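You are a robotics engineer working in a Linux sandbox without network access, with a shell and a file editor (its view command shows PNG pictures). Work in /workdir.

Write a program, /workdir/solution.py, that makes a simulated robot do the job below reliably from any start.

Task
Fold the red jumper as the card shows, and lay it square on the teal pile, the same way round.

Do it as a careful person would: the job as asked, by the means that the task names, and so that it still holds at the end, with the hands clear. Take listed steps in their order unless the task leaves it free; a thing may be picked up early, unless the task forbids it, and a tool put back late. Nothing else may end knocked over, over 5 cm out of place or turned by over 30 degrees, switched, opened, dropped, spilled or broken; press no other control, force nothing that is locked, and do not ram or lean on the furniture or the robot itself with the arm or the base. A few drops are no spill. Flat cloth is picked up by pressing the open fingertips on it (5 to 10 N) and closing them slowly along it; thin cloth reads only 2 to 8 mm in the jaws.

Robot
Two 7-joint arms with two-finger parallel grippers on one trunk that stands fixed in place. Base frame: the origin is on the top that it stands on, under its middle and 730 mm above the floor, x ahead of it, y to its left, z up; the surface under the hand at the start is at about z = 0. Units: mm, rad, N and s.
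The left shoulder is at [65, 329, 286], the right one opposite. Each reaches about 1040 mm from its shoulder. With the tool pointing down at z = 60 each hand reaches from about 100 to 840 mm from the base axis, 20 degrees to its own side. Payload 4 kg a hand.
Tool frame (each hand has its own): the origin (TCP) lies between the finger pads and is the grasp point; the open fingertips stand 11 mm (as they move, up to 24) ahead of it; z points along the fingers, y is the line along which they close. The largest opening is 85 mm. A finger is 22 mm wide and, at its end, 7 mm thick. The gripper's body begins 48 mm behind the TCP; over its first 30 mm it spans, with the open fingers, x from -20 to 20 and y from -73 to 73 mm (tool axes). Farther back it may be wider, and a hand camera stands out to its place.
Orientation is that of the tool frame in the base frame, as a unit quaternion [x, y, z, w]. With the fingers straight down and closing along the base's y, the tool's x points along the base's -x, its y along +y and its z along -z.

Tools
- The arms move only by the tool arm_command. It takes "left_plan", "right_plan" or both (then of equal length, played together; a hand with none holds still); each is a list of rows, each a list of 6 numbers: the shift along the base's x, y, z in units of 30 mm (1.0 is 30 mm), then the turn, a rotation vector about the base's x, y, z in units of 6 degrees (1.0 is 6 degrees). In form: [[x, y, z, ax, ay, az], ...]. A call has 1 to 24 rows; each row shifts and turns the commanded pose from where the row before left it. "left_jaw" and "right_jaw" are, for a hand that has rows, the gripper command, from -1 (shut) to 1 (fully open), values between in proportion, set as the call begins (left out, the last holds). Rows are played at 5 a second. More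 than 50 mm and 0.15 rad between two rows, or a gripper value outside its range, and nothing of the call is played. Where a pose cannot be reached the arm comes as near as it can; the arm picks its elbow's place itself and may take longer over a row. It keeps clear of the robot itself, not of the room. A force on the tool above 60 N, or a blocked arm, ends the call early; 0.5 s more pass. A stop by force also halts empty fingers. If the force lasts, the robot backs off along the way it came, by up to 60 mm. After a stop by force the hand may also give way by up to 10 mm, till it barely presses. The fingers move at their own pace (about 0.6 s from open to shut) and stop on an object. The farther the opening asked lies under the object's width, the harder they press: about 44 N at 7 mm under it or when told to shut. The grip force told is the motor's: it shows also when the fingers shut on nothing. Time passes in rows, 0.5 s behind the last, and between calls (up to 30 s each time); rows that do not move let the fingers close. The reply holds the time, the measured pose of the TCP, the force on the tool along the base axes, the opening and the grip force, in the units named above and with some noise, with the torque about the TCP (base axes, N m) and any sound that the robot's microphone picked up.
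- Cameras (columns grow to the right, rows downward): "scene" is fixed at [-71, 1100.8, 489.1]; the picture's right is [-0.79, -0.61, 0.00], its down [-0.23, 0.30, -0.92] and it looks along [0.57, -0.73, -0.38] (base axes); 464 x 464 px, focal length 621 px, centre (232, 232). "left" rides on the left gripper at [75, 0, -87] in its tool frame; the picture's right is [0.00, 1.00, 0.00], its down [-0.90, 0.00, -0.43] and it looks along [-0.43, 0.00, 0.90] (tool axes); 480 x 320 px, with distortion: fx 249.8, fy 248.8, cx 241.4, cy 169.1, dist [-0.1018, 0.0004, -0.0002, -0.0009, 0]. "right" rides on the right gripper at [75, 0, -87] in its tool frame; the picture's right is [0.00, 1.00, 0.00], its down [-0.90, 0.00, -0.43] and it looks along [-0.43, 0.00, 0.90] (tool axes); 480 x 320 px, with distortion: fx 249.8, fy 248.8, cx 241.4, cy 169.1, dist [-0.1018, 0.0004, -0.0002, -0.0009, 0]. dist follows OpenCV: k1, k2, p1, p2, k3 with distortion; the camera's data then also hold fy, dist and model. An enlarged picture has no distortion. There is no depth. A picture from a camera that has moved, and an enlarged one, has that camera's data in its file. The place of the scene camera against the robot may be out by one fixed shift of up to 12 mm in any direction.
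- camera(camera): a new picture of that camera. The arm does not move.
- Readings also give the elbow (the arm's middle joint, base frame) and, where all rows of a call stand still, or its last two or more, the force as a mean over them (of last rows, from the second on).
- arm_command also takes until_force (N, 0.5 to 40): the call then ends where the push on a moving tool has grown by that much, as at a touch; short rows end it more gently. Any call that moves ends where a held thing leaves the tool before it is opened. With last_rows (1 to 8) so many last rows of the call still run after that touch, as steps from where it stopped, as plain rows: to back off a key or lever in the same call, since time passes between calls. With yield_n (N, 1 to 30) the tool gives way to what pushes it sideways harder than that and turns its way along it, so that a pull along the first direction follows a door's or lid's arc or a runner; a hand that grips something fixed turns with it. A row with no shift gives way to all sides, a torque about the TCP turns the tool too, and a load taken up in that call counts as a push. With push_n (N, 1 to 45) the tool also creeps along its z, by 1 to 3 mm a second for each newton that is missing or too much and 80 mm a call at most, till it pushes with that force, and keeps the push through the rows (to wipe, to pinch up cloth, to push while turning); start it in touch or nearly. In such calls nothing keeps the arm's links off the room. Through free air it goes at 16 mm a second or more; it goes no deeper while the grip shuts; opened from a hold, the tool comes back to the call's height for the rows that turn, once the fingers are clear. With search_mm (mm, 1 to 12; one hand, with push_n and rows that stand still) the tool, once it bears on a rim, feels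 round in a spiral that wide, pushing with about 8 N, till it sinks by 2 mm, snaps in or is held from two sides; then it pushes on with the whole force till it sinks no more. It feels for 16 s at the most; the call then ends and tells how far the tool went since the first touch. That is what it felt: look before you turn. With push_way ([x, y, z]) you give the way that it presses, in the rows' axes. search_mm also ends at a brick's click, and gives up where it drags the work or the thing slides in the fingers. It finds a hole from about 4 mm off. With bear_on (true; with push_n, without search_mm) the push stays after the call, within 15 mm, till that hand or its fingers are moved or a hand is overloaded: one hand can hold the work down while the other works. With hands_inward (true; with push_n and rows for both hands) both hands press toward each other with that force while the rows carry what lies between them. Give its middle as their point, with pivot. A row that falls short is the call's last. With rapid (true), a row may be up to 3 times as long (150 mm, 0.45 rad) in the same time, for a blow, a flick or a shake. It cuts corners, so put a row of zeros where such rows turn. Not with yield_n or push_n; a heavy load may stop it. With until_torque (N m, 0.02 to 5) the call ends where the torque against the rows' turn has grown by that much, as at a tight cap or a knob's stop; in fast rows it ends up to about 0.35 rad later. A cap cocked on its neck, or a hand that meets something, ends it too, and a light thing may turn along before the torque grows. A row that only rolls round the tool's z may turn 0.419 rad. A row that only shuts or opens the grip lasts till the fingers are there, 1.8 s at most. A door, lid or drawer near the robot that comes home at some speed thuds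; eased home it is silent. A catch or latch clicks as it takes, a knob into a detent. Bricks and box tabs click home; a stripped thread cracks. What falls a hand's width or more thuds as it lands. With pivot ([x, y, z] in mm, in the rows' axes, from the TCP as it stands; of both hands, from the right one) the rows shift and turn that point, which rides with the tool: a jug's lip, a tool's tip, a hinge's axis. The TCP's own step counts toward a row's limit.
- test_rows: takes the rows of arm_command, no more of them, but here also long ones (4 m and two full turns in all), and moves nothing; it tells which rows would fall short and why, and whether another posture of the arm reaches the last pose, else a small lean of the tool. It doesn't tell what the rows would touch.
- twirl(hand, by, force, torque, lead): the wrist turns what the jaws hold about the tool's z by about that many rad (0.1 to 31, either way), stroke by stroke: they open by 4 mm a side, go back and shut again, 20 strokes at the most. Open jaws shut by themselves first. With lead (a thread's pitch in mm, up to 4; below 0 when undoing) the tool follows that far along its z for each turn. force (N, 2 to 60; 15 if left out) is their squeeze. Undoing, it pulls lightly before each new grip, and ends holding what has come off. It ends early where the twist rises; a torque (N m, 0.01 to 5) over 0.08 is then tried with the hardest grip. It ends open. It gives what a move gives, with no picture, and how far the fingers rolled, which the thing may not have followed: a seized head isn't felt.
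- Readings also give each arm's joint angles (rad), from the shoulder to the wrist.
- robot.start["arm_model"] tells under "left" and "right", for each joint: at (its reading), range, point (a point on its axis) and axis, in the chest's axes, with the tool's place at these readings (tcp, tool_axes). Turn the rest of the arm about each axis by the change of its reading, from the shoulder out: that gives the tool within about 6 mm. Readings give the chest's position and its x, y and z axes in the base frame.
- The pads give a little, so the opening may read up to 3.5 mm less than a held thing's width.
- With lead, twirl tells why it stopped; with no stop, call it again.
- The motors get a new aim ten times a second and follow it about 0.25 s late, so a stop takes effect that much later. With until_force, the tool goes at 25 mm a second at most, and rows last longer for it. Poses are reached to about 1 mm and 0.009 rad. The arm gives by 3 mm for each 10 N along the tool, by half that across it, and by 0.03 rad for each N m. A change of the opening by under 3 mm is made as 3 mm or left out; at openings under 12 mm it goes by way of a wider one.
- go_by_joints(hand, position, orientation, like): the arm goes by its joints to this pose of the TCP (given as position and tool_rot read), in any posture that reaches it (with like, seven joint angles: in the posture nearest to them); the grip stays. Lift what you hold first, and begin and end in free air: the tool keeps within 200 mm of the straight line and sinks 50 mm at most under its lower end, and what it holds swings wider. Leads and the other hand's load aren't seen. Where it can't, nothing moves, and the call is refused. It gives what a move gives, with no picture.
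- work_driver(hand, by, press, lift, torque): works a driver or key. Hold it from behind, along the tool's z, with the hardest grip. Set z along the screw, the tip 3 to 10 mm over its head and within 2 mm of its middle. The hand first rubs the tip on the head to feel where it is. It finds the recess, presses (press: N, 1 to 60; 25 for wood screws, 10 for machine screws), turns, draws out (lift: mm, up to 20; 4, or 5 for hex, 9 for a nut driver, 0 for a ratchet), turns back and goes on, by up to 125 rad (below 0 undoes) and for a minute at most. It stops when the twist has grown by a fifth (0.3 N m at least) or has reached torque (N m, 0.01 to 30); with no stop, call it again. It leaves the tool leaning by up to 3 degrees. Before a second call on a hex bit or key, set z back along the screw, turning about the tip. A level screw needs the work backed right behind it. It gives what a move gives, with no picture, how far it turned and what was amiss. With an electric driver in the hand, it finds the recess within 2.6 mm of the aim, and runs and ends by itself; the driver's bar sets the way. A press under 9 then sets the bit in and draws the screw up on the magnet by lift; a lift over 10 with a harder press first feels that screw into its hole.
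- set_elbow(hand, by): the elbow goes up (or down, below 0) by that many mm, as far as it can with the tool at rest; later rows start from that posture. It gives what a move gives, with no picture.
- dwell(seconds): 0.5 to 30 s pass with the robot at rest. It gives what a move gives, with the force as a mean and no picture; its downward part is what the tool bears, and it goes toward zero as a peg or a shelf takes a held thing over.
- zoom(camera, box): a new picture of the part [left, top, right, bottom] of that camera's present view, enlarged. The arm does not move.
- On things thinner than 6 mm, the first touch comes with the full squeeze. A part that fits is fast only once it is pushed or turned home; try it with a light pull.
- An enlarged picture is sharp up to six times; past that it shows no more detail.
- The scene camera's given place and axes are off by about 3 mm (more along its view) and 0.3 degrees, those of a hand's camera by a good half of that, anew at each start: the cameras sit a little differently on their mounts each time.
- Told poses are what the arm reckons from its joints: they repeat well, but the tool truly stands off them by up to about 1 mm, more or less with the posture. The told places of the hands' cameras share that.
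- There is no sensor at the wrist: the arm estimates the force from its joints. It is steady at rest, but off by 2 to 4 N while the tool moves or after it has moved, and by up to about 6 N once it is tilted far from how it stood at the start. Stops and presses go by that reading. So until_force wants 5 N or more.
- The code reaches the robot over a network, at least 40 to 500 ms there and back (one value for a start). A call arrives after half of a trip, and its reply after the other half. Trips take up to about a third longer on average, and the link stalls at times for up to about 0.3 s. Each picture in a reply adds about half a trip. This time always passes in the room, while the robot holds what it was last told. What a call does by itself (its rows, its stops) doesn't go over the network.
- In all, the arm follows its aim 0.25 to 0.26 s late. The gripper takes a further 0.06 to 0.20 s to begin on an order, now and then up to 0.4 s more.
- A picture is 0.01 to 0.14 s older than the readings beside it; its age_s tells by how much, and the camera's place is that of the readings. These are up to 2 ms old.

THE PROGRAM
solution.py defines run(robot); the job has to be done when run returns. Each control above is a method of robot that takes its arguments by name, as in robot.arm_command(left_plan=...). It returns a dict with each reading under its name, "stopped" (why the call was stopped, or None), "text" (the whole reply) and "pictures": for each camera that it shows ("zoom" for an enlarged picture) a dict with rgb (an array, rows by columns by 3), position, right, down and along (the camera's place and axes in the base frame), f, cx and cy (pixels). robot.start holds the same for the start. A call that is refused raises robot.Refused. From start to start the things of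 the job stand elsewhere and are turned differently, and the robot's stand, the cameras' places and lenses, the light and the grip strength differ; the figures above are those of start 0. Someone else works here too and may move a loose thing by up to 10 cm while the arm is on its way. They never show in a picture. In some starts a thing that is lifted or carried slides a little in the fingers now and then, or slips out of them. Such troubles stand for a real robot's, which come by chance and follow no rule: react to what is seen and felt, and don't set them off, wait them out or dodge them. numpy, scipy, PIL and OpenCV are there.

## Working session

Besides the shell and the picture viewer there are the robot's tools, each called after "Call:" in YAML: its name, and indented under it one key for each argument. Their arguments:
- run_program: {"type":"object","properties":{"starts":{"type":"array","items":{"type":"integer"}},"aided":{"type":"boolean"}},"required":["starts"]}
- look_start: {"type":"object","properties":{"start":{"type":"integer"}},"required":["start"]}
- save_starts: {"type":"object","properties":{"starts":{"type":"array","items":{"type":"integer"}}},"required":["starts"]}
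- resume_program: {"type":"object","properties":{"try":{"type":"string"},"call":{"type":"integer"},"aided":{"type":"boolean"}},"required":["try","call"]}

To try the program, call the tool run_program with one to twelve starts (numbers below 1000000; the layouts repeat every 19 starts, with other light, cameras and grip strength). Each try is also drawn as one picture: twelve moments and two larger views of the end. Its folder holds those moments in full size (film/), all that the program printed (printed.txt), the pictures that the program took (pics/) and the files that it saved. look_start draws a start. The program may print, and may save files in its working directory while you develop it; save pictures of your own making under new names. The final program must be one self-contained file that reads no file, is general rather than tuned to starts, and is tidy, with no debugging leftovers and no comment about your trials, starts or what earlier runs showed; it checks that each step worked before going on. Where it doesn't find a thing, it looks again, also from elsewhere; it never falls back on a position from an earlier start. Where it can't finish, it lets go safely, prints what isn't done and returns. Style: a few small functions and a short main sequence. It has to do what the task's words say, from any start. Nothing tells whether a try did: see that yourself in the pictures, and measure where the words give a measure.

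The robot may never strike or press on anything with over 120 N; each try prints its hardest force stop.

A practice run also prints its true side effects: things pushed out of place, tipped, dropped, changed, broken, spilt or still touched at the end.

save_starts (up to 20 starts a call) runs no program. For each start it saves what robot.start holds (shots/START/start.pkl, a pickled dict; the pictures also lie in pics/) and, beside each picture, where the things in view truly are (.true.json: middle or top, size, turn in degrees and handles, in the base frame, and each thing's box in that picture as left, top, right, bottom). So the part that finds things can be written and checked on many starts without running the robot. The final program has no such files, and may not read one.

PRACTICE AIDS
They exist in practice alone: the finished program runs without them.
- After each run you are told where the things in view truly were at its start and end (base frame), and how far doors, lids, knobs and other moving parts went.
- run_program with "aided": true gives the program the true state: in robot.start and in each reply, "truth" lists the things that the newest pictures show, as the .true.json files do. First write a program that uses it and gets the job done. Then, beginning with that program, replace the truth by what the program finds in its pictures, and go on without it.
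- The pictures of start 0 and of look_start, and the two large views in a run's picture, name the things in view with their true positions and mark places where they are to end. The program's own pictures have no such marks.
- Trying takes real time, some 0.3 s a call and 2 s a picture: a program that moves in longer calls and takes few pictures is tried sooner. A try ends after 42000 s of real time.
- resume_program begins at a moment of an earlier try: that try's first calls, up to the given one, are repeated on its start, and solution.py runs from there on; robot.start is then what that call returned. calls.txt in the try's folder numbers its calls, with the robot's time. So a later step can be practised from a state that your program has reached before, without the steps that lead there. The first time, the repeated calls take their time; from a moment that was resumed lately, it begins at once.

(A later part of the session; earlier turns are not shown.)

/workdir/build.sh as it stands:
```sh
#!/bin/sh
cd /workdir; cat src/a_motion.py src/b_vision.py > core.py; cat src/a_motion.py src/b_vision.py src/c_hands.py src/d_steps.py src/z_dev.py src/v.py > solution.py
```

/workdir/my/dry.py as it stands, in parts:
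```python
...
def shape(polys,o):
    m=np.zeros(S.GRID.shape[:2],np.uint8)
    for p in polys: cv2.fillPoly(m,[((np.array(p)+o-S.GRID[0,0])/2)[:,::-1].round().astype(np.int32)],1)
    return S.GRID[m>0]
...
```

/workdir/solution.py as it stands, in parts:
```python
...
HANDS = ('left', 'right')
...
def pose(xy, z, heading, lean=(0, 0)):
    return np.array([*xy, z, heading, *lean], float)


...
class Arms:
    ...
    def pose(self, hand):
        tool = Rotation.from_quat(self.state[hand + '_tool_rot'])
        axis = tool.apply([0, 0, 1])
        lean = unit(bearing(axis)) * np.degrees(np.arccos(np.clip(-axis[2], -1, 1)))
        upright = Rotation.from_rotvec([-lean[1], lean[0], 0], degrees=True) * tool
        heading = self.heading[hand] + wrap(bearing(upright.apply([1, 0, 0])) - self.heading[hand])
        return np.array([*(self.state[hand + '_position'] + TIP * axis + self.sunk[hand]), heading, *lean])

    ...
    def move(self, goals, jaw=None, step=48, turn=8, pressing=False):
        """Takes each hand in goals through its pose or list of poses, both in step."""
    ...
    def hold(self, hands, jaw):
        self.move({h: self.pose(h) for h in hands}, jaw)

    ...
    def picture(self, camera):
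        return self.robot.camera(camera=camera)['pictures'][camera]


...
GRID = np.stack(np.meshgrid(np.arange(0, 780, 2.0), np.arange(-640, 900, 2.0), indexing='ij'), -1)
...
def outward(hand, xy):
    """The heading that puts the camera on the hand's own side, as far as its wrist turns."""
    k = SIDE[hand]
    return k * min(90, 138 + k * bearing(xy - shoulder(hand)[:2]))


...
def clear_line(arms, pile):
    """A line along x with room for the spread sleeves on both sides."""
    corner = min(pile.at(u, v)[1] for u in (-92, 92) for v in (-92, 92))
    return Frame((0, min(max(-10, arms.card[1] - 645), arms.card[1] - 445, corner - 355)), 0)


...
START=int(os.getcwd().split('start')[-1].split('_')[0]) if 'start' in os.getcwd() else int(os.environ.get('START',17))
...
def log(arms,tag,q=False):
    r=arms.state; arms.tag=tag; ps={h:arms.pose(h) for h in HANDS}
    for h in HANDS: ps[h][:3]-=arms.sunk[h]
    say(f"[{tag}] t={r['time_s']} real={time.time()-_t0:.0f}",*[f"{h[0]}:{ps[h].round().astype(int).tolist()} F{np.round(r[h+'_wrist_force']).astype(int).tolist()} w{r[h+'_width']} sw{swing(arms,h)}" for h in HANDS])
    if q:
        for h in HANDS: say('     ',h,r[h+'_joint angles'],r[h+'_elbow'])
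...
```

```bash
cd /workdir && cat my/dry.py && cat src/x_air.py
```

```text
"""dry run of solution.py against a fake robot with made-up silhouettes: dry.py layout..."""
import sys,os,json,glob; sys.path.insert(0,'/workdir'); sys.path.insert(0,'/workdir/my')
import numpy as np, pickle, cv2
from scipy.spatial.transform import Rotation as Rot
import solution as S
from heaps import truth
LAY={0:(558,605,288,612,-74),1:(610,670,336,649,-54),2:(554,309,273,418,-115),3:(605,410,326,434,-102),4:(411,722,122,725,-71),5:(557,318,288,343,-71),6:(614,325,331,268,-66),7:(459,474,186,491,-83),8:(613,417,334,461,-109),9:(610,702,330,678,-81),10:(508,684,228,646,-123),11:(607,362,336,388,-93),12:(555,346,272,388,-111),13:(606,684,328,644,-90),14:(561,670,278,641,-123),15:(606,446,320,398,-109),16:(604,428,323,444,-90),17:(610,620,329,684,-115),18:(563,459,285,397,-97)}
class Fake:
    class Refused(Exception): pass
    def __init__(s,k):
        s.start=pickle.load(open(f'/workdir/shots/{k}/start.pkl','rb')); s.st=dict(s.start); s.n=0; s.sw={h:8 for h in S.HANDS}; s.said=-9; s.L=LAY[k]
    def out(s): s.st['stopped']=None; return dict(s.st)
    def fix(s,h):
        p=np.array(s.st[h+'_position']); R=Rot.from_quat(s.st[h+'_tool_rot']); w=p-R.apply([0,0,310]); a=S.Arms(s); a.state=s.st
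        j=S.joint_angles(h,a.pose(h),s.sw[h]); s.st[h+'_joint angles']=j.round(2).tolist(); s.st[h+'_elbow']=S.elbow_at(h,w,s.sw[h]).round().tolist(); d=np.linalg.norm(w-S.shoulder(h))
        o=S.OTHER[h]; ow=np.array(s.st[o+'_position'])-Rot.from_quat(s.st[o+'_tool_rot']).apply([0,0,310])
        def line(h,w): e=np.array(s.st[h+'_elbow']); return np.vstack([np.linspace(e,w,8),np.linspace(w,np.array(s.st[h+'_position'])*0.7+0.3*w,6)])
        gap=S.length(line(h,w)[:,None]-line(o,ow)[None]).min()
        cam=p+R.apply([75,0,-87]); cx,cy=s.L[:2]; near=[q.round() for q in (cam,*np.linspace(p,w,6)[1:]) if (q[2]<300 and abs(q[1]-cy)<255 and q[0]>cx-76+0.5*q[2]-50) or q[0]>cx+135-(30 if q is cam else 55)]
        if (d>733 or d<250 or abs(j[6])>2.85 or j[5]>2 or j[5]<0.1 or abs(j[4])>2.7 or gap<135 or near) and s.n>s.said+5: s.said=s.n; print('   KIN',h,p.round(),w.round(),round(d),np.array2string(j,precision=2),'gap',round(gap),near)
    def go_by_joints(s,hand,position,orientation,like): s.st[hand+'_position']=position; s.st[hand+'_tool_rot']=orientation; s.fix(hand); return s.out()
    def set_elbow(s,hand,by): return s.out()
    def arm_command(s,**a):
        n=len(a.get('left_plan',a.get('right_plan'))); assert 1<=n<=24
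        for h in S.HANDS:
            if h+'_jaw' in a: s.st[h+'_width']=max((a[h+'_jaw']+1)*42.5,7)
        for i in range(n):
            s.n+=1
            for h in S.HANDS:
                if h+'_plan' in a:
                    r=np.array(a[h+'_plan'][i]); assert np.linalg.norm(r[:3])*30<=50 and np.radians(np.linalg.norm(r[3:])*6)<=0.15,r
                    s.st[h+'_position']=(s.st[h+'_position']+r[:3]*30).tolist(); s.st[h+'_tool_rot']=(Rot.from_rotvec(r[3:]*6,degrees=True)*Rot.from_quat(s.st[h+'_tool_rot'])).as_quat().tolist(); s.fix(h)
        return s.out()
    def camera(s,camera): return s.start
def shape(polys,o):
    m=np.zeros(S.GRID.shape[:2],np.uint8)
    for p in polys: cv2.fillPoly(m,[((np.array(p)+o-S.GRID[0,0])/2)[:,::-1].round().astype(np.int32)],1)
    return S.GRID[m>0]
def patch(k):
    L=LAY[k]; t=truth(k); c=np.array(t['centre'][:2]); oc=np.array(t['own_corners'])[:,:2]; H=S.Frame(c,S.bearing(oc[0]-oc[1])-90)
    S.find_card=lambda p:np.array([L[0]-88.,L[1]]); S.find_pile=lambda p:S.Frame(L[2:4],L[4]+90)
    S.find_tip=lambda pts,way:H.at(34,71) if way>0 else H.at(32,-100)
    def half(k,st):
        b={0:[(0,0),(0,40),(42,148),(150,148),(355,129),(355,0)],1:[(0,0),(0,40),(20,87),(355,87),(355,0)]}[min(st,1)]
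        s={0:[[(42,148),(150,148),(180,330),(140,340)]],1:[[(60,80),(170,80),(150,280),(110,280)]],2:[]}[st]
        return [[(u,k*v) for u,v in p] for p in [b]+s]
    seq=[[[(-55,129),(-55,-129),(150,-148),(150,148)],[(100,-330),(140,-330),(140,330),(100,330)]]]+[half(1,a)+half(-1,b) for a,b in ((0,0),(1,0),(2,0),(2,1),(2,2))]+[[[(0,40),(10,88),(185,88),(185,-88),(10,-88),(0,-40)]]]
    def look(arms,y,level=8):
        real_look(arms,y,level); return shape(seq.pop(0),[min(arms.wall-450,230)+int(os.environ.get('DX',0)),y])
    S.look=look; S.report=lambda *a:None
    lp=S.largest_patch
real_look=S.look; lp=S.largest_patch
if __name__=='__main__':
    if os.environ.get('Q'): S.log=lambda *a:None
    for k in map(int,sys.argv[1:]):
        print('=====',k); patch(k); f=Fake(k); S.run(f); print('rows',f.n)
def _shape(polys,o):
    m=np.zeros(GRID.shape[:2],np.uint8)
    for p in polys: cv2.fillPoly(m,[((np.array(p)+o-GRID[0,0])/2)[:,::-1].round().astype(np.int32)],1)
    return GRID[m>0]
def _half(k,st):
    b={0:[(0,0),(0,40),(42,148),(150,148),(355,129),(355,0)],1:[(0,0),(0,40),(20,87),(355,87),(355,0)]}[min(st,1)]
    s={0:[[(42,148),(150,148),(180,330),(140,340)]],1:[[(60,80),(170,80),(150,280),(110,280)]],2:[]}[st]
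    return [[(u,k*v) for u,v in p] for p in [b]+s]
_seq=[[[(-55,129),(-55,-129),(150,-148),(150,148)]]]+[_half(1,a)+_half(-1,b) for a,b in ((0,0),(1,0),(2,0),(2,1),(2,2))]+[[[(0,40),(10,88),(185,88),(185,-88),(10,-88),(0,-40)]]]
_look=look
def look(arms,y,level=6):
    arms.picture=lambda c:arms.robot.start['pictures'][c]
    _look(arms,y,level); del arms.picture
    return _shape(_seq.pop(0),[arms.wall-450,y])
_rows=Arms.rows; _eased=Arms.eased; _in=[0]
def rows(self,*a):
    _in[0]=1; r=_rows(self,*a); _in[0]=0; return r
def eased(self,paths):
    t=self.robot.known.get('red jumper')
    if t and _in[0]:
        for p in paths.values(): p[1:,2]=np.maximum(p[1:,2],np.interp(length(p[1:,:2]-t['centre'][:2])[:,0],[90,165,190],[115,60,-50]))
    return _eased(self,paths)
Arms.rows=rows; Arms.eased=eased
def snap(*a): pass
def report(arms,*a): log(arms,'end')
def show_truth(a): pass
```

```bash
cd /workdir && ./build.sh && Q=1 python3 my/dry.py 0 2 6 9 10 7 2>&1 | tail -120
```

```text
    tips [380.7 199.4] [439.3  38.8] [ 27.  -21.4]
    lay_out fault -45 220:135/-135 280:140/-141 340:331/-331 ends 176 380
    hem [199.3 104. ] [ 199.3 -124. ] 380.7
   KIN right [ 180. -123.  174.] [ 157. -107.  483.] 313 [ 0.11  0.12 -1.14  2.31  0.27  0.83 -2.87] gap 211 []
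   KIN left [216. 105.  54.] [202. 105. 364.] 277 [ 0.77  0.46 -0.31  2.42  0.61  0.31 -3.08] gap 213 []
    turn_hem_out fault -45 280:165/-165 340:283/-283 ends 230 584
    frame [229.7 -10. ] 1.3027551975274565e-14 30:120/-120 55:177/-177 100:263/-263 160:336/-337 220:143/-143 280:137/-137 340:133/-133 ends 0 354
    fold_side left fault -11 30:87/-120 55:87/-177 100:245/-263 160:211/-337 220:87/-143 280:87/-137 340:87/-133 ends 0 354
    lay_sleeve left fault -39 30:87/-120 55:87/-177 100:87/-263 160:87/-337 220:87/-143 280:87/-137 340:87/-133 ends 0 354
    fold_side right fault -11 30:87/-87 55:87/-87 100:87/-243 160:87/-209 220:87/-87 280:87/-87 340:87/-87 ends 0 354
    lay_sleeve right fault -39 30:87/-87 55:87/-87 100:87/-87 160:87/-87 220:87/-87 280:87/-87 340:87/-87 ends 0 354
   KIN left [332.  56. 141.] [249. 109. 435.] 327 [ 0.49  0.29 -0.45  2.27  0.67  0.38 -3.07] gap 167 []
   KIN left [251.  77. 147.] [176. 105. 446.] 300 [ 0.55  0.2  -0.63  2.35  0.64  0.53  3.01] gap 170 []
    fold_hem fault -39 30:89/-89 55:89/-89 100:89/-89 160:89/-89 ends 0 186
   KIN left [242.  59. 176.] [178. 117. 474.] 308 [ 0.15  0.13 -1.    2.33  0.45  0.52 -3.07] gap 192 []
rows 577
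===== 2
variant {'half': 312, 'z1': 200, 'hem_a': 24, 'spread': 3, 'pull': 20, 'cuff_v': 35, 'untwist': 0, 'land': 18, 'bite': 38, 'tilt': 12, 'roll': -45, 'out_z': 76, 'stroke_z': 0, 'pat_u': -55, 'pat_z': 62} card [466. 309.] pile [273. 418.] -25 y -136.0
    tips [394.1  47.1] [ 445.7 -115.9] [18.5  5.9]
    lay_out fault -45 220:133/-133 280:139/-139 340:331/-331 ends 176 380
    hem [199.3 -24. ] [ 199.3 -248. ] 380.7
   KIN right [ 181. -240.  176.] [ 157. -138.  467.] 281 [-0.16  0.11 -1.35  2.41  0.35  1.03 -3.  ] gap 169 []
   KIN right [ 183. -238.   25.] [ 189. -110.  307.] 256 [ 0.87  0.66 -0.23  2.49  0.7   0.5   2.92] gap 164 []
   KIN left [534. -21. 105.] [552. -21. 415.] 618 [ 0.54  0.88 -0.18  1.16  0.11  1.16 -2.27] gap 233 [array([539.,  54., 192.])]
   KIN left [602. -21. 124.] [602. -21. 434.] 663 [ 0.51  0.97 -0.17  0.91  0.14  1.28 -2.22] gap 230 [array([602.,  54., 211.])]
    turn_hem_out fault -45 280:165/-165 340:283/-283 ends 230 584
    frame [ 229.7 -136. ] 1.3027551975274564e-14 30:120/-120 55:177/-177 100:263/-263 160:336/-337 220:143/-143 280:137/-137 340:131/-131 ends 0 354
    fold_side left fault -9 30:89/-120 55:89/-177 100:245/-263 160:211/-337 220:89/-143 280:89/-137 340:89/-131 ends 0 354
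    lay_sleeve left fault -37 30:89/-120 55:89/-177 100:89/-263 160:89/-337 220:89/-143 280:89/-137 340:89/-131 ends 0 354
    fold_side right fault -9 30:89/-89 55:89/-89 100:89/-243 160:89/-209 220:89/-89 280:89/-89 340:89/-89 ends 0 354
    lay_sleeve right fault -37 30:89/-89 55:89/-89 100:89/-89 160:89/-89 220:89/-89 280:89/-89 340:89/-89 ends 0 354
   KIN left [356. -70. 153.] [285. -17. 450.] 444 [ 0.78  0.47 -0.29  1.87  0.44  0.59 -2.94] gap 168 []
   KIN right [ 272. -196.   47.] [ 250. -173.  355.] 256 [ 0.46  0.47 -0.3   2.49  0.91  0.31  3.07] gap 140 []
   KIN left [254. -38. 158.] [195. -11. 462.] 407 [ 0.92  0.36 -0.36  2.    0.44  0.7  -3.11] gap 178 []
    fold_hem fault -39 30:89/-89 55:89/-89 100:89/-89 160:89/-89 ends 0 186
   KIN left [258. -47. 183.] [209.  10. 484.] 405 [ 0.8   0.3  -0.42  2.01  0.33  0.65 -3.  ] gap 212 []
   KIN left [277. -65.  56.] [246.  19. 352.] 368 [ 0.85  0.59 -0.25  2.13  0.55  0.16 -3.13] gap 146 []
rows 580
===== 6
   KIN right [ 366. -280.  333.] [ 365. -280.  643.] 472 [-1.3   0.09 -1.57  1.77  0.09  1.37  2.85] gap 344 []
variant {'half': 312, 'z1': 200, 'hem_a': 24, 'spread': 3, 'pull': 20, 'cuff_v': 35, 'untwist': 0, 'land': 18, 'bite': 38, 'tilt': 12, 'roll': -45, 'out_z': 76, 'stroke_z': 0, 'pat_u': -55, 'pat_z': 62} card [526. 325.] pile [331. 268.] 24 y -208.46595326609292
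    tips [505.7 -16.9] [ 520.9 -187.3] [ 22.9 -20.5]
    lay_out fault -45 220:133/-134 280:139/-140 340:331/-330 ends 176 380
    hem [199.3 -96. ] [ 199.3 -322. ] 380.7
   KIN left [180. -90. 113.] [148. -17. 413.] 380 [ 1.09  0.45 -0.31  2.09  0.48  0.4  -2.92] gap 176 []
   KIN right [ 203. -310.   26.] [ 251. -160.  293.] 256 [ 0.57  0.72 -0.21  2.49  0.76  0.58  3.12] gap 158 []
    turn_hem_out fault -45 280:165/-164 340:283/-282 ends 230 584
    frame [ 229.7 -208.6] 1.3316450900736342e-14 30:120/-119 55:177/-176 100:263/-262 160:336/-336 220:143/-142 280:137/-136 340:131/-132 ends 0 354
    fold_side left fault -11 30:87/-119 55:87/-176 100:245/-262 160:211/-336 220:87/-142 280:87/-136 340:87/-132 ends 0 354
    lay_sleeve left fault -38 30:87/-119 55:87/-176 100:87/-262 160:87/-336 220:87/-142 280:87/-136 340:87/-132 ends 0 354
   KIN left [ 556. -330.  126.] [ 398. -297.  391.] 720 [ 1.05  1.25 -0.15  0.41  0.6   1.17 -1.17] gap 134 []
    fold_side right fault -10 30:87/-88 55:87/-88 100:87/-242 160:87/-208 220:87/-88 280:87/-88 340:87/-88 ends 0 354
    lay_sleeve right fault -38 30:87/-88 55:87/-88 100:87/-88 160:87/-88 220:87/-88 280:87/-88 340:87/-88 ends 0 354
   KIN left [ 356. -143.  153.] [285. -90. 450.] 503 [ 0.92  0.58 -0.24  1.66  0.41  0.7  -2.97] gap 168 []
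   KIN left [ 252. -127.  140.] [165. -87. 435.] 455 [ 1.14  0.52 -0.27  1.83  0.62  0.7   2.92] gap 176 []
    fold_hem fault -39 30:89/-88 55:89/-88 100:89/-88 160:89/-88 ends 0 186
   KIN left [ 297. -104.  187.] [261. -68. 493.] 491 [ 0.9   0.46 -0.29  1.7   0.25  0.85 -2.87] gap 235 []
   KIN right [ 249. -265.   56.] [ 249. -170.  351.] 256 [ 0.48  0.49 -0.29  2.49  0.77  0.53  0.05] gap 134 []
   KIN left [ 271. -135.   39.] [215. -26. 324.] 390 [ 1.    0.69 -0.22  2.06  1.61  0.16  2.  ] gap 127 []
rows 571
===== 9
variant {'half': 312, 'z1': 200, 'hem_a': 24, 'spread': 3, 'pull': 20, 'cuff_v': 35, 'untwist': 0, 'land': 18, 'bite': 38, 'tilt': 12, 'roll': -45, 'out_z': 76, 'stroke_z': 0, 'pat_u': -55, 'pat_z': 62} card [522. 702.] pile [330. 678.] 9 y 57.0
    tips [460.9 350.7] [529.2 193.9] [ 15.5 -18.2]
    lay_out fault -45 220:134/-134 280:139/-140 340:332/-330 ends 176 380
    hem [199.3 170. ] [199.3 -56. ] 380.7
   KIN left [181. 166. 175.] [158. 114. 479.] 306 [ 0.05  0.12 -1.18  2.33  0.29  0.93 -2.99] gap 174 []
   KIN right [198. -57.  24.] [176. -67. 333.] 292 [ 0.97  0.58 -0.25  2.38  0.94  0.24  2.88] gap 175 []
    turn_hem_out fault -45 280:164/-166 340:282/-284 ends 230 584
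    frame [229.7  56.6] 1.2833392714506498e-14 30:119/-120 55:176/-177 100:262/-263 160:336/-336 220:142/-143 280:136/-137 340:132/-131 ends 0 354
   KIN left [292. 203.  24.] [293. 235. 333.] 256 [ 0.19  0.56 -0.26  2.49  0.56  0.08 -0.97] gap 211 []
    fold_side left fault -10 30:88/-120 55:88/-177 100:244/-263 160:210/-337 220:88/-143 280:88/-137 340:88/-131 ends 0 354
    lay_sleeve left fault -38 30:88/-120 55:88/-177 100:88/-263 160:88/-337 220:88/-143 280:88/-137 340:88/-131 ends 0 354
    fold_side right fault -11 30:88/-87 55:88/-87 100:88/-243 160:88/-209 220:88/-87 280:88/-87 340:88/-87 ends 0 354
    lay_sleeve right fault -38 30:88/-87 55:88/-87 100:88/-87 160:88/-87 220:88/-87 280:88/-87 340:88/-87 ends 0 354
   KIN left [332. 123. 141.] [249. 176. 435.] 286 [ 0.17  0.21 -0.6   2.4   0.62  0.3  -2.88] gap 167 []
   KIN left [254. 136. 141.] [192. 132. 445.] 286 [ 0.36  0.18 -0.71  2.4   0.56  0.59 -3.11] gap 164 []
    fold_hem fault -39 30:88/-89 55:88/-89 100:88/-89 160:88/-89 ends 0 186
   KIN left [242. 120. 175.] [178. 120. 478.] 308 [ 0.04  0.12 -1.11  2.32  0.46  0.73 -3.05] gap 169 []
   KIN left [348. 751. 142.] [536. 841. 371.] 704 [-0.86  1.2  -0.15  0.59  0.39  2.05 -0.92] gap 260 []
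   KIN left [410. 760.  94.] [578. 829. 345.] 722 [-0.79  1.33 -0.14  0.38  0.36  2.03 -0.95] gap 276 []
rows 575
===== 10
variant {'half': 312, 'z1': 200, 'hem_a': 24, 'spread': 3, 'pull': 20, 'cuff_v': 35, 'untwist': 0, 'land': 18, 'bite': 38, 'tilt': 12, 'roll': -45, 'out_z': 76, 'stroke_z': 0, 'pat_u': -55, 'pat_z': 62} card [420. 684.] pile [228. 646.] -33 y 39.0
    tips [448.1 329.3] [453.  158.4] [16.8  2.6]
    lay_out fault -43 160:132/-132 220:138/-137 280:144/-142 340:150/-148 ends 138 344
    hem [161.3 152. ] [161.3 -74. ] 344.7
   KIN left [165. 151. 213.] [135.  99. 517.] 336 [ 2.71 -0.1   1.36  2.24  0.26  1.09 -2.89] gap 176 []
   KIN left [178. 150.  56.] [157. 106. 362.] 256 [ 0.92  0.45 -0.31  2.49  0.65  0.41  3.02] gap 197 []
    turn_hem_out fault -47 220:113/-111 280:240/-236 340:340/-339 ends 192 548
    frame [193.7  39.4] 1.3100957223589636e-14 30:121/-120 55:179/-176 100:267/-264 160:335/-336 220:143/-142 280:137/-136 340:131/-132 ends -2 354
    fold_side left fault -11 30:87/-120 55:87/-176 100:245/-264 160:211/-335 220:87/-142 280:87/-136 340:87/-132 ends -2 354
    lay_sleeve left fault -38 30:87/-120 55:87/-176 100:87/-264 160:87/-335 220:87/-142 280:87/-136 340:87/-132 ends -2 354
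    fold_side right fault -10 30:87/-88 55:87/-88 100:87/-244 160:87/-208 220:87/-88 280:87/-88 340:87/-88 ends -2 354
    lay_sleeve right fault -38 30:87/-88 55:87/-88 100:87/-88 160:87/-88 220:87/-88 280:87/-88 340:87/-88 ends -2 354
   KIN right [319. -27. 153.] [248. -80. 450.] 353 [ 0.56  0.29 -0.44  2.18  0.5   0.47 -2.97] gap 164 []
   KIN left [208. 118. 141.] [137. 111. 442.] 280 [ 0.6   0.18 -0.72  2.41  0.6   0.65  2.88] gap 162 []
    fold_hem fault -39 30:89/-88 55:89/-88 100:89/-88 160:89/-88 ends -2 184
   KIN left [225. 132. 182.] [182. 129. 489.] 311 [-0.29  0.11 -1.4   2.32  0.34  0.78 -2.92] gap 221 []
   KIN left [244. 108.  64.] [222. 149. 370.] 257 [ 0.58  0.42 -0.33  2.49  0.74  0.15  3.11] gap 167 []
rows 584
===== 7
variant {'half': 312, 'z1': 200, 'hem_a': 24, 'spread': 3, 'pull': 20, 'cuff_v': 35, 'untwist': 0, 'land': 18, 'bite': 38, 'tilt': 12, 'roll': -45, 'out_z': 76, 'stroke_z': 0, 'pat_u': -55, 'pat_z': 62} card [371. 474.] pile [186. 491.] 7 y -10.0
    tips [348.7 151.5] [432.9   2.6] [  7.7 -12.9]
    lay_out fault -43 100:132/-132 160:137/-137 220:143/-143 280:331/-331 ends 88 294
    hem [111.3 104. ] [ 111.3 -124. ] 294.7
   KIN right [ 115. -124.  215.] [ 77. -88. 521.] 338 [ 2.89 -0.1   1.29  2.23  0.25  1.08 -2.9 ] gap 175 []
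   KIN left [ 93. 102.  40.] [ 79.  83. 349.] 256 [ 1.28  0.5  -0.29  2.49  0.68  0.29  3.03] gap 174 []
   KIN left [153. 106.  93.] [153. 101. 403.] 273 [ 0.84  0.31 -0.43  2.44  0.3   0.45 -2.97] gap 204 []
    turn_hem_out fault -47 160:84/-84 220:217/-217 280:335/-335 340:145/-145 ends 144 500
    frame [145.7 -10. ] 1.3027551975274565e-14 30:125/-124 55:181/-181 100:267/-267 160:336/-336 220:143/-143 280:137/-137 340:133/-133 ends -2 354
   KIN left [210. 118.  25.] [237. 151. 332.] 256 [ 0.6   0.57 -0.26  2.49  0.02  0.09 -0.84] gap 205 []
    fold_side left fault -11 30:87/-124 55:87/-181 100:253/-267 160:191/-336 220:87/-143 280:87/-137 340:87/-133 ends -2 354
    lay_sleeve left fault -39 30:87/-124 55:87/-181 100:87/-267 160:87/-336 220:87/-143 280:87/-137 340:87/-133 ends -2 354
    fold_side right fault -11 30:87/-87 55:87/-87 100:87/-251 160:87/-189 220:87/-87 280:87/-87 340:87/-87 ends -2 354
    lay_sleeve right fault -39 30:87/-87 55:87/-87 100:87/-87 160:87/-87 220:87/-87 280:87/-87 340:87/-87 ends -2 354
   KIN left [271.  56. 153.] [200. 109. 450.] 309 [ 0.47  0.2  -0.62  2.32  0.57  0.45 -3.13] gap 168 []
   KIN right [163. -95. 147.] [ 119. -106.  454.] 286 [ 0.54  0.15 -0.86  2.39  0.43  0.63  2.97] gap 180 []
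    fold_hem fault -41 30:89/-89 55:89/-89 100:89/-89 160:89/-89 ends -2 182
   KIN left [195. 112. 188.] [173. 121. 497.] 317 [-0.35  0.1  -1.52  2.29  0.22  0.8  -2.89] gap 276 []
rows 576
```

```bash
cd /workdir && grep -h -B1 TROUBLE runs/020_*/log.txt | cut -c1-330 | head -70; diff old/src020/d_steps.py src/d_steps.py | grep -n "hem" | head -30
```

```text
[shut] t=222.9 real=1736 l:[451, -58, 3, 124, 1, -12] F[-2, 1, 3] w3.2 sw0 r:[507, -170, 3, -56, -10, 5] F[1, 0, 2] w2.0 sw-4
   TROUBLE arm_command None ["left hand out of reach, approached as far as the arm can: row 12 (row 12: the arm would meet the robot's body; short by 11.0 mm and 0.017 rad)"] [([291.3, -178.1, 119.3], [1.833, 0.883, 0.935, 1.518, -0.452, 0.911, -3.058], [-17.1, 10.9, 549.0]), ([354.9, -296.6, 109.3], [-0.412, 0.316, -0.201, 2.41
--
[laid] t=107.4 real=1322 l:[398, -152, 16, -1, 6, 25] F[1, -1, 0] w3.2 sw-4 r:[390, -528, 221, -45, 0, 0] F[0, -1, -1] w40.4 sw-2
   TROUBLE arm_command stopped in row 9 (left hand): the arm was blocked (hand on something outside); the commanded pose is now the measured one [] [([672.2, -101.3, 127.2], [0.6, 1.084, -0.028, 0.658, 0.017, 1.18, -0.635], [370.0, 125.1, 483.1]), ([389.9, -528.0, 244.4], [-0.361, 0.248, 0.229, 1.787, -0.059, 1.115, -0.182], [15
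--
[laid] t=102.5 real=1308 l:[392, 63, 16, 4, 4, 25] F[-1, 0, 2] w2.2 sw-14 r:[659, 118, 21, 5, 3, 24] F[-21, 4, 10] w2.9 sw28
   TROUBLE arm_command stopped in row 3 (right hand): the arm was blocked (hand on something outside); the commanded pose is now the measured one [] [([393.0, 30.8, 124.7], [1.031, 0.635, 0.283, 1.641, 0.021, 1.023, -0.871], [193.7, 117.1, 622.9]), ([644.4, 74.8, 52.6], [0.424, 1.239, -0.367, 0.599, 0.145, 1.292, -0.569], [424.1
--
    frame [287.9  15.9] 1.1156871151822063 30:105/-114 55:188/-154 100:363/-295 160:154/-144 220:149/-143 280:135/-135 340:124/-116 ends 3 356
   TROUBLE arm_command stopped in row 4 (right hand): the force on the tool passed its limit at 68 N (the readings are from after the stop); the commanded pose is now the measured one [] [([346.7, 163.2, 100.2], [0.412, 0.38, -0.026, 2.217, -0.178, 0.513, -0.304], [205.1, 271.9, 677.0]), ([628.0, 155.6, 142.6], [0.799, 1.22, 0.1
97:< def turn_hem_out(arms, y):
104:> def turn_hem_out(arms, line, points):
109:>         raise Trouble('the corners of the hem were not found')
113:<     say('    hem', corners, crease)  # dev
123:>         xy = line.at(edge(points, 0, -1, v - 10, v + 10) + V['hem_a'], v)
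125:>     say('    hem', *[g[:2] for g in grips.values()], crease)  # dev
141:>     hem = min(edge(points, 0, 1, middle + v - 10, middle + v + 10) for v in (-70, 70))
142:>     return 310 - (hem - points[:, 0].min())
146:>     """How far that side stands out beyond its fold line, at the shoulder and at the hem."""
231:> def hem_fault(points):
287:<     turn_hem_out(arms, y)
314:>     points = repeat(arms, line, points, turn_hem_out, spread_fault) + line.origin
327:<     fold_hem(arms, body, points)
334:>     points = repeat(arms, body, points, fold_hem, hem_fault)
```

```bash
cd /workdir && cat runs/020_start395/log.txt | cut -c1-220; ls runs | tail -30
```

```text
variant {'single': 0, 'cuff_v': 55, 'land': 18, 'bite': 38, 'tilt': 12, 'press': 1, 'steps': 3, 'roll': -45} card [516. 440.] pile [317.  399.7] -21.250503540039062 y -44.41654089383064
[heap] t=31.2 real=31 l:[542, 95, 181, 90, 0, 0] F[-1, -2, 0] w40.5 sw4 r:[543, -127, 180, -90, 0, 0] F[-1, -2, 2] w40.5 sw-4
    tips [543.2  22.3] [ 588.6 -139.7] [ 22.6 -42.2]
[heap] t=32.5 real=34 l:[566, 51, 180, 90, 0, 0] F[-4, 1, 0] w40.5 sw4 r:[566, -169, 180, -90, 0, 0] F[1, -1, 1] w40.5 sw-4
    tips [544.2  23.7] [ 588.3 -142.2] [ 0.3 -0.6]
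[down] t=49.6 real=103 l:[555, 26, 4, -105, 0, 0] F[-2, 2, 11] w30.8 sw2 r:[599, -139, 3, -52, 0, 0] F[1, -1, 7] w30.4 sw2
[shut] t=51.4 real=215 l:[555, 26, 5, -105, 0, -1] F[-5, 1, 8] w3.6 sw2 r:[599, -139, 3, -52, 0, 0] F[0, -1, 5] w6.1 sw2
    truth centre=[532, -53, 23] own_corners=[[561, 45, 6], [608, -149, 5], [550, -98, 9], [475, -52, 3]] neck=[599, -36, 2] top_z=87 0.19
[up] t=58.6 real=616 l:[330, 291, 329, 90, 0, 0] F[-2, -5, 1] w3.2 sw8 r:[330, -379, 329, 90, 0, 0] F[-1, -1, 0] w4.8 sw0
[drawn] t=64.2 real=968 l:[459, 272, 11, 70, -1, 0] F[-2, -1, 1] w3.2 sw-16 r:[459, -360, 11, 110, 0, 0] F[-2, -1, 0] w4.4 sw8
[look] t=73.3 real=1071 l:[379, 85, 380, 90, 0, 6] F[-2, 0, 0] w40.5 sw-16 r:[378, -175, 380, -90, 0, -6] F[0, -1, -1] w40.5 sw-4
    truth centre=[367, -57, 5] own_corners=[[447, 272, 33], [486, -360, 3], [313, -217, 1], [316, 98, 1]] neck=[269, -58, 2] top_z=35 0.66
    hem {'left': array([228.,  44.]), 'right': array([ 224., -156.])} 416.7
[down] t=79.9 real=1092 l:[228, 44, 1, 78, 0, 0] F[-3, -1, 5] w36.9 sw4 r:[224, -156, 1, -90, 0, -3] F[1, -1, 4] w36.5 sw-2
[shut] t=80.9 real=1133 l:[229, 43, 2, 78, 0, 0] F[0, 0, 4] w2.5 sw4 r:[225, -155, 2, -90, 0, -3] F[2, -2, 5] w2.5 sw-2
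[flipped] t=84.3 real=1193 l:[613, 45, 8, 90, -10, 0] F[-3, 0, -1] w2.5 sw6 r:[613, -156, 8, -90, -10, 0] F[0, -2, 0] w2.1 sw-8
[look] t=89.9 real=1231 l:[379, 86, 380, 90, 0, 6] F[-3, 0, 0] w40.5 sw2 r:[379, -174, 379, -90, 0, -6] F[-2, -1, 1] w40.1 sw-2
    truth centre=[442, -59, 4] own_corners=[[451, 264, 33], [487, -360, 3], [325, -219, 1], [317, 90, 1]] neck=[272, -66, 2] top_z=35 0.93
    frame [279.9 -68.3] 1.806747896120075 30:120/-120 55:183/-181 100:252/-270 160:351/-320 220:143/-144 280:130/-131 340:120/-120 ends -9 356
[down] t=98.1 real=1240 l:[338, 77, 3, 2, 0, -6] F[-1, -1, 8] w36.5 sw8 r:[614, 55, 1, 2, 0, -6] F[2, -2, 3] w36.5 sw0
[shut] t=99.6 real=1258 l:[339, 59, 3, 2, 1, -6] F[-2, 0, 6] w3.6 sw8 r:[615, 37, 2, 2, 0, -6] F[1, -2, 3] w2.9 sw0
[laid] t=101.4 real=1282 l:[341, -19, 17, 2, 5, 25] F[-3, 0, 2] w3.2 sw-2 r:[615, 20, 11, 2, -1, 25] F[0, -3, 0] w2.9 sw16
[look] t=110.1 real=1306 l:[378, 61, 381, 90, 0, 6] F[-3, -1, -1] w40.5 sw-6 r:[379, -198, 380, -90, 0, -6] F[-1, -1, -1] w39.5 sw0
    truth centre=[438, -83, 6] own_corners=[[415, 185, 35], [487, -360, 3], [325, -219, 1], [321, -18, 21]] neck=[272, -66, 2] top_z=36 0.78
    side 30:70/-119 55:85/-181 100:200/-269 160:238/-337 220:84/-144 280:84/-131 340:82/-119 ends -9 356 (array([137.9, 271.6]), 80.47555635939301)
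[down] t=116.0 real=1316 l:[409, 202, 2, -8, -1, -6] F[-2, -2, 4] w36.5 sw2 r:[379, -398, 220, -45, 0, 0] F[1, 0, 3] w39.5 sw-4
[shut] t=117.0 real=1328 l:[406, 184, 2, -8, 0, -6] F[-3, -1, 4] w4.8 sw2 r:[379, -398, 220, -45, 0, 0] F[1, 0, 3] w39.5 sw-4
[laid] t=121.8 real=1397 l:[552, -114, 15, 74, -13, 0] F[-3, -1, 1] w4.4 sw-16 r:[379, -398, 220, -45, 0, 0] F[1, 0, 3] w39.5 sw-4
[look] t=128.4 real=1423 l:[380, 62, 379, 90, 0, 6] F[-2, 0, 0] w40.5 sw-14 r:[379, -198, 380, -90, 0, -6] F[0, -3, 1] w39.5 sw0
    truth centre=[458, -122, 7] own_corners=[[589, -111, 13], [487, -360, 3], [325, -219, 1], [347, -31, 42]] neck=[272, -66, 2] top_z=42 0.67
    sleeve 30:71/-119 55:75/-179 100:61/-269 160:82/-337 220:84/-144 280:84/-131 340:80/-120 ends -9 356
[down] t=139.9 real=1434 l:[621, -170, 3, 2, 12, 5] F[-2, 0, 3] w36.5 sw10 r:[346, -211, 3, 2, -1, 6] F[-1, -3, 9] w35.9 sw2
[shut] t=141.4 real=1453 l:[621, -152, 4, 2, 11, 6] F[-3, -3, 4] w2.9 sw10 r:[347, -193, 3, 2, 0, 6] F[-1, -6, 10] w3.2 sw2
[laid] t=143.8 real=1485 l:[621, -137, 11, 2, 1, -25] F[-1, 0, 2] w2.9 sw26 r:[343, -114, 16, 2, 6, -25] F[-1, -2, 1] w3.2 sw-24
[look] t=153.0 real=1513 l:[379, 61, 380, 90, 0, 6] F[-3, 0, 1] w39.5 sw2 r:[378, -198, 380, -90, 0, -6] F[-1, 1, 2] w40.1 sw-10
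    truth centre=[454, -101, 8] own_corners=[[592, -109, 11], [475, -346, 5], [326, -110, 31], [347, -31, 42]] neck=[273, -66, 2] top_z=42 0.55
    side 30:71/-81 55:75/-96 100:61/-224 160:82/-298 220:84/-87 280:84/-89 340:80/-83 ends -9 357 (array([ 166.4, -293.3]), -75.45579140769247)
[down] t=162.4 real=1522 l:[380, 261, 220, 45, 0, 0] F[-3, -1, 1] w39.5 sw0 r:[455, -351, 1, 17, -2, 6] F[-1, 0, 5] w35.9 sw4
[shut] t=163.4 real=1534 l:[380, 261, 220, 45, 0, 0] F[-3, -1, 1] w39.5 sw0 r:[450, -333, 2, 17, -1, 6] F[2, -1, 6] w2.5 sw4
[laid] t=168.6 real=1600 l:[380, 261, 220, 45, 0, 0] F[-3, -1, 1] w39.5 sw0 r:[581, -5, 16, -72, -16, -6] F[-2, -2, 1] w2.5 sw-10
[look] t=175.6 real=1626 l:[380, 62, 380, 90, 0, 6] F[-3, 0, 1] w39.5 sw2 r:[379, -197, 380, -90, 0, -6] F[0, -2, 0] w40.5 sw-2
    truth centre=[471, -62, 10] own_corners=[[592, -109, 10], [602, -14, 19], [333, -85, 26], [348, -31, 42]] neck=[273, -66, 2] top_z=42 0.44
    sleeve 30:71/-81 55:75/-84 100:61/-59 160:82/-87 220:84/-89 280:86/-89 340:80/-81 ends -9 358
[down] t=181.6 real=1636 l:[627, 4, 3, 92, -6, -10] F[-2, 0, 2] w35.5 sw4 r:[629, -121, 3, -88, -6, 10] F[0, -2, 4] w36.5 sw-12
[shut] t=182.6 real=1651 l:[609, 2, 5, 91, -6, -10] F[-2, -1, 5] w2.1 sw6 r:[611, -121, 5, -88, -6, 10] F[2, -2, 3] w3.6 sw-12
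[laid] t=186.4 real=1719 l:[313, -10, 23, 92, 22, -9] F[-1, 1, 1] w2.1 sw-16 r:[316, -134, 23, -89, 14, 4] F[2, -2, 2] w3.6 sw-4
[look] t=192.5 real=1760 l:[378, 61, 380, 90, 0, 6] F[-3, 0, 0] w40.1 sw-12 r:[379, -199, 380, -90, 0, -6] F[0, -1, -1] w39.5 sw-6
    truth centre=[390, -65, 19] own_corners=[[353, -92, 19], [418, -51, 13], [327, -85, 16], [346, -30, 33]] neck=[273, -66, 3] top_z=52 0.22
    packet 30:76/-85 55:77/-86 100:78/-88 160:82/-88 ends -8 177
[down] t=209.5 real=1780 l:[309, -8, 6, 92, 12, -12] F[-2, 2, 6] w48.1 sw-2 r:[308, -136, 3, 91, 10, 5] F[0, -1, 7] w48.1 sw-4
[shut] t=210.8 real=1805 l:[316, -8, 6, 92, 13, -12] F[-3, 0, 5] w31.2 sw-2 r:[315, -136, 4, 92, 10, 5] F[0, -4, 6] w31.2 sw-4
[shut] t=212.1 real=1836 l:[323, -8, 8, 92, 13, -12] F[-2, 4, 10] w16.0 sw-2 r:[322, -135, 5, 92, 12, 6] F[-1, -2, 7] w15.6 sw-4
[shut] t=213.1 real=1864 l:[328, -9, 9, 92, 13, -12] F[-3, 1, 14] w7.2 sw-2 r:[329, -135, 6, 92, 12, 7] F[-1, 0, 14] w7.2 sw-4
[lifted] t=216.6 real=1941 l:[406, -4, 235, 92, 0, -12] F[-2, -1, -1] w6.8 sw10 r:[409, -134, 235, 92, -1, 10] F[2, -1, 0] w7.2 sw14
    truth centre=[420, -63, 170] own_corners=[[420, -88, 205], [414, -49, 141], [413, -86, 232], [421, -27, 218]] neck=[393, -64, 231] top_z=267 0.09
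[over] t=222.1 real=2053 l:[259, 491, 214, 69, -4, -11] F[0, -2, 2] w6.8 sw0 r:[212, 370, 215, 70, -4, 9] F[0, -2, -1] w7.2 sw28
[placed] t=225.5 real=2125 l:[380, 445, 70, 68, -37, 6] F[-4, -2, 2] w6.5 sw-2 r:[334, 323, 70, 68, -38, 26] F[0, -3, 1] w6.8 sw48
    truth centre=[308, 410, 70] own_corners=[[329, 379, 63], [289, 435, 81], [352, 369, 66], [356, 428, 55]] neck=[348, 394, 78] top_z=100 0.17
[end] t=233.4 real=2167 l:[354, 349, 300, 90, 20, 12] F[-3, 1, 0] w29.6 sw-12 r:[379, -29, 219, 45, 0, 0] F[1, -4, 1] w30.0 sw14
    truth centre=[309, 410, 69] own_corners=[[328, 380, 66], [286, 436, 81], [351, 373, 66], [354, 429, 56]] neck=[395, 378, 56] top_z=101 0.22
RESULT u -74 93 v -80 83 box [-77.5 -82.6] [95.1 91.5] pile 317.0 400.0 -21
    in pile frame: corners [[-78.0, -74.0], [95.0, -78.0], [97.0, 76.0], [-59.0, 97.0]] neck [80.6  8.1] top 101.0
018_start2
018_start4
018_start5
018_start6
018_start7
018_start8
019_start19
019_start20
019_start21
019_start22
019_start24
019_start245
019_start25
019_start27
019_start28
019_start31
019_start32
019_start33
020_start380
020_start381
020_start382
020_start383
020_start385
020_start386
020_start388
020_start389
020_start392
020_start393
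020_start394
020_start395
```

```bash
cd /workdir && cat > src/x_air.py <<'EOF'
def _shape(polys,o):
    m=np.zeros(GRID.shape[:2],np.uint8)
    for p in polys: cv2.fillPoly(m,[((np.array(p)+o-GRID[0,0])/2)[:,::-1].round().astype(np.int32)],1)
    return GRID[m>0]
def _half(k,st):
    b={0:[(0,0),(0,40),(42,148),(150,148),(355,129),(355,0)],1:[(0,0),(0,40),(20,87),(355,87),(355,0)]}[min(st,1)]
    s={0:[[(42,148),(150,148),(180,330),(140,340)]],1:[[(60,80),(170,80),(150,280),(110,280)]],2:[]}[st]
    return [[(u,k*v) for u,v in p] for p in [b]+s]
_seq=[[[(-55,129),(-55,-129),(150,-148),(150,148)],[(100,-330),(140,-330),(140,330),(100,330)]]]+[_half(1,a)+_half(-1,b) for a,b in ((0,0),(1,0),(2,0),(2,1),(2,2))]+[[[(0,40),(10,88),(185,88),(185,-88),(10,-88),(0,-40)]]]
_look=look
def look(arms,y,level=8):
    arms.picture=lambda c:arms.robot.start['pictures'][c]
    _look(arms,y,level); del arms.picture
    return _shape(_seq.pop(0) if len(_seq)>1 else _seq[0],[min(400,arms.wall-280)-(200 if START<38 else 130),y])
_pinch=pinch
def pinch(arms,grips,width,inward=(0,0),press=0.5,least=0): _pinch(arms,grips,width,inward,press,-9); log(arms,'pinched',True)
def check_held(*a): pass
_let_go=let_go
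def let_go(arms,*a): log(arms,'laid',True); _let_go(arms,*a); log(arms,'gone',True)
_cuffs=locate_cuffs
def locate_cuffs(arms):
    g=_cuffs(arms); c=(g['left']+g['right'])[:2]/2-[40,0]; y=clear_line(arms,arms.pile).origin[1]
    arms.move({'left':pose((arms.wall-360,c[1]+250),200,45),'right':pose(c,150,0)},jaw=85)
    arms.move({'right':pose(c,8,0)}); arms.hold(['right'],0); log(arms,'heap held')
    x=min(c[0],arms.wall-260)
    arms.move({'right':[pose((x,c[1]-100),130,0),pose((x,y-520),130,0)]}); arms.hold(['right'],85)
    arms.move({'right':pose((arms.wall-350,y-450),260,0)}); arms.robot.dwell(seconds=2); arms.picture('scene')
    arms.move({h:pose(g[h][:2],180,outward(h,g[h][:2])) for h in HANDS})
    return g
_pile=locate_pile
def locate_pile(arms): arms.pile=_pile(arms); return arms.pile
def snap(*a): pass
def report(arms,*a): log(arms,'end')
def show_truth(a): pass
EOF
./build.sh && cat src/x_air.py >> solution.py && python3 -c "import solution"
```

```text
(no output)
```

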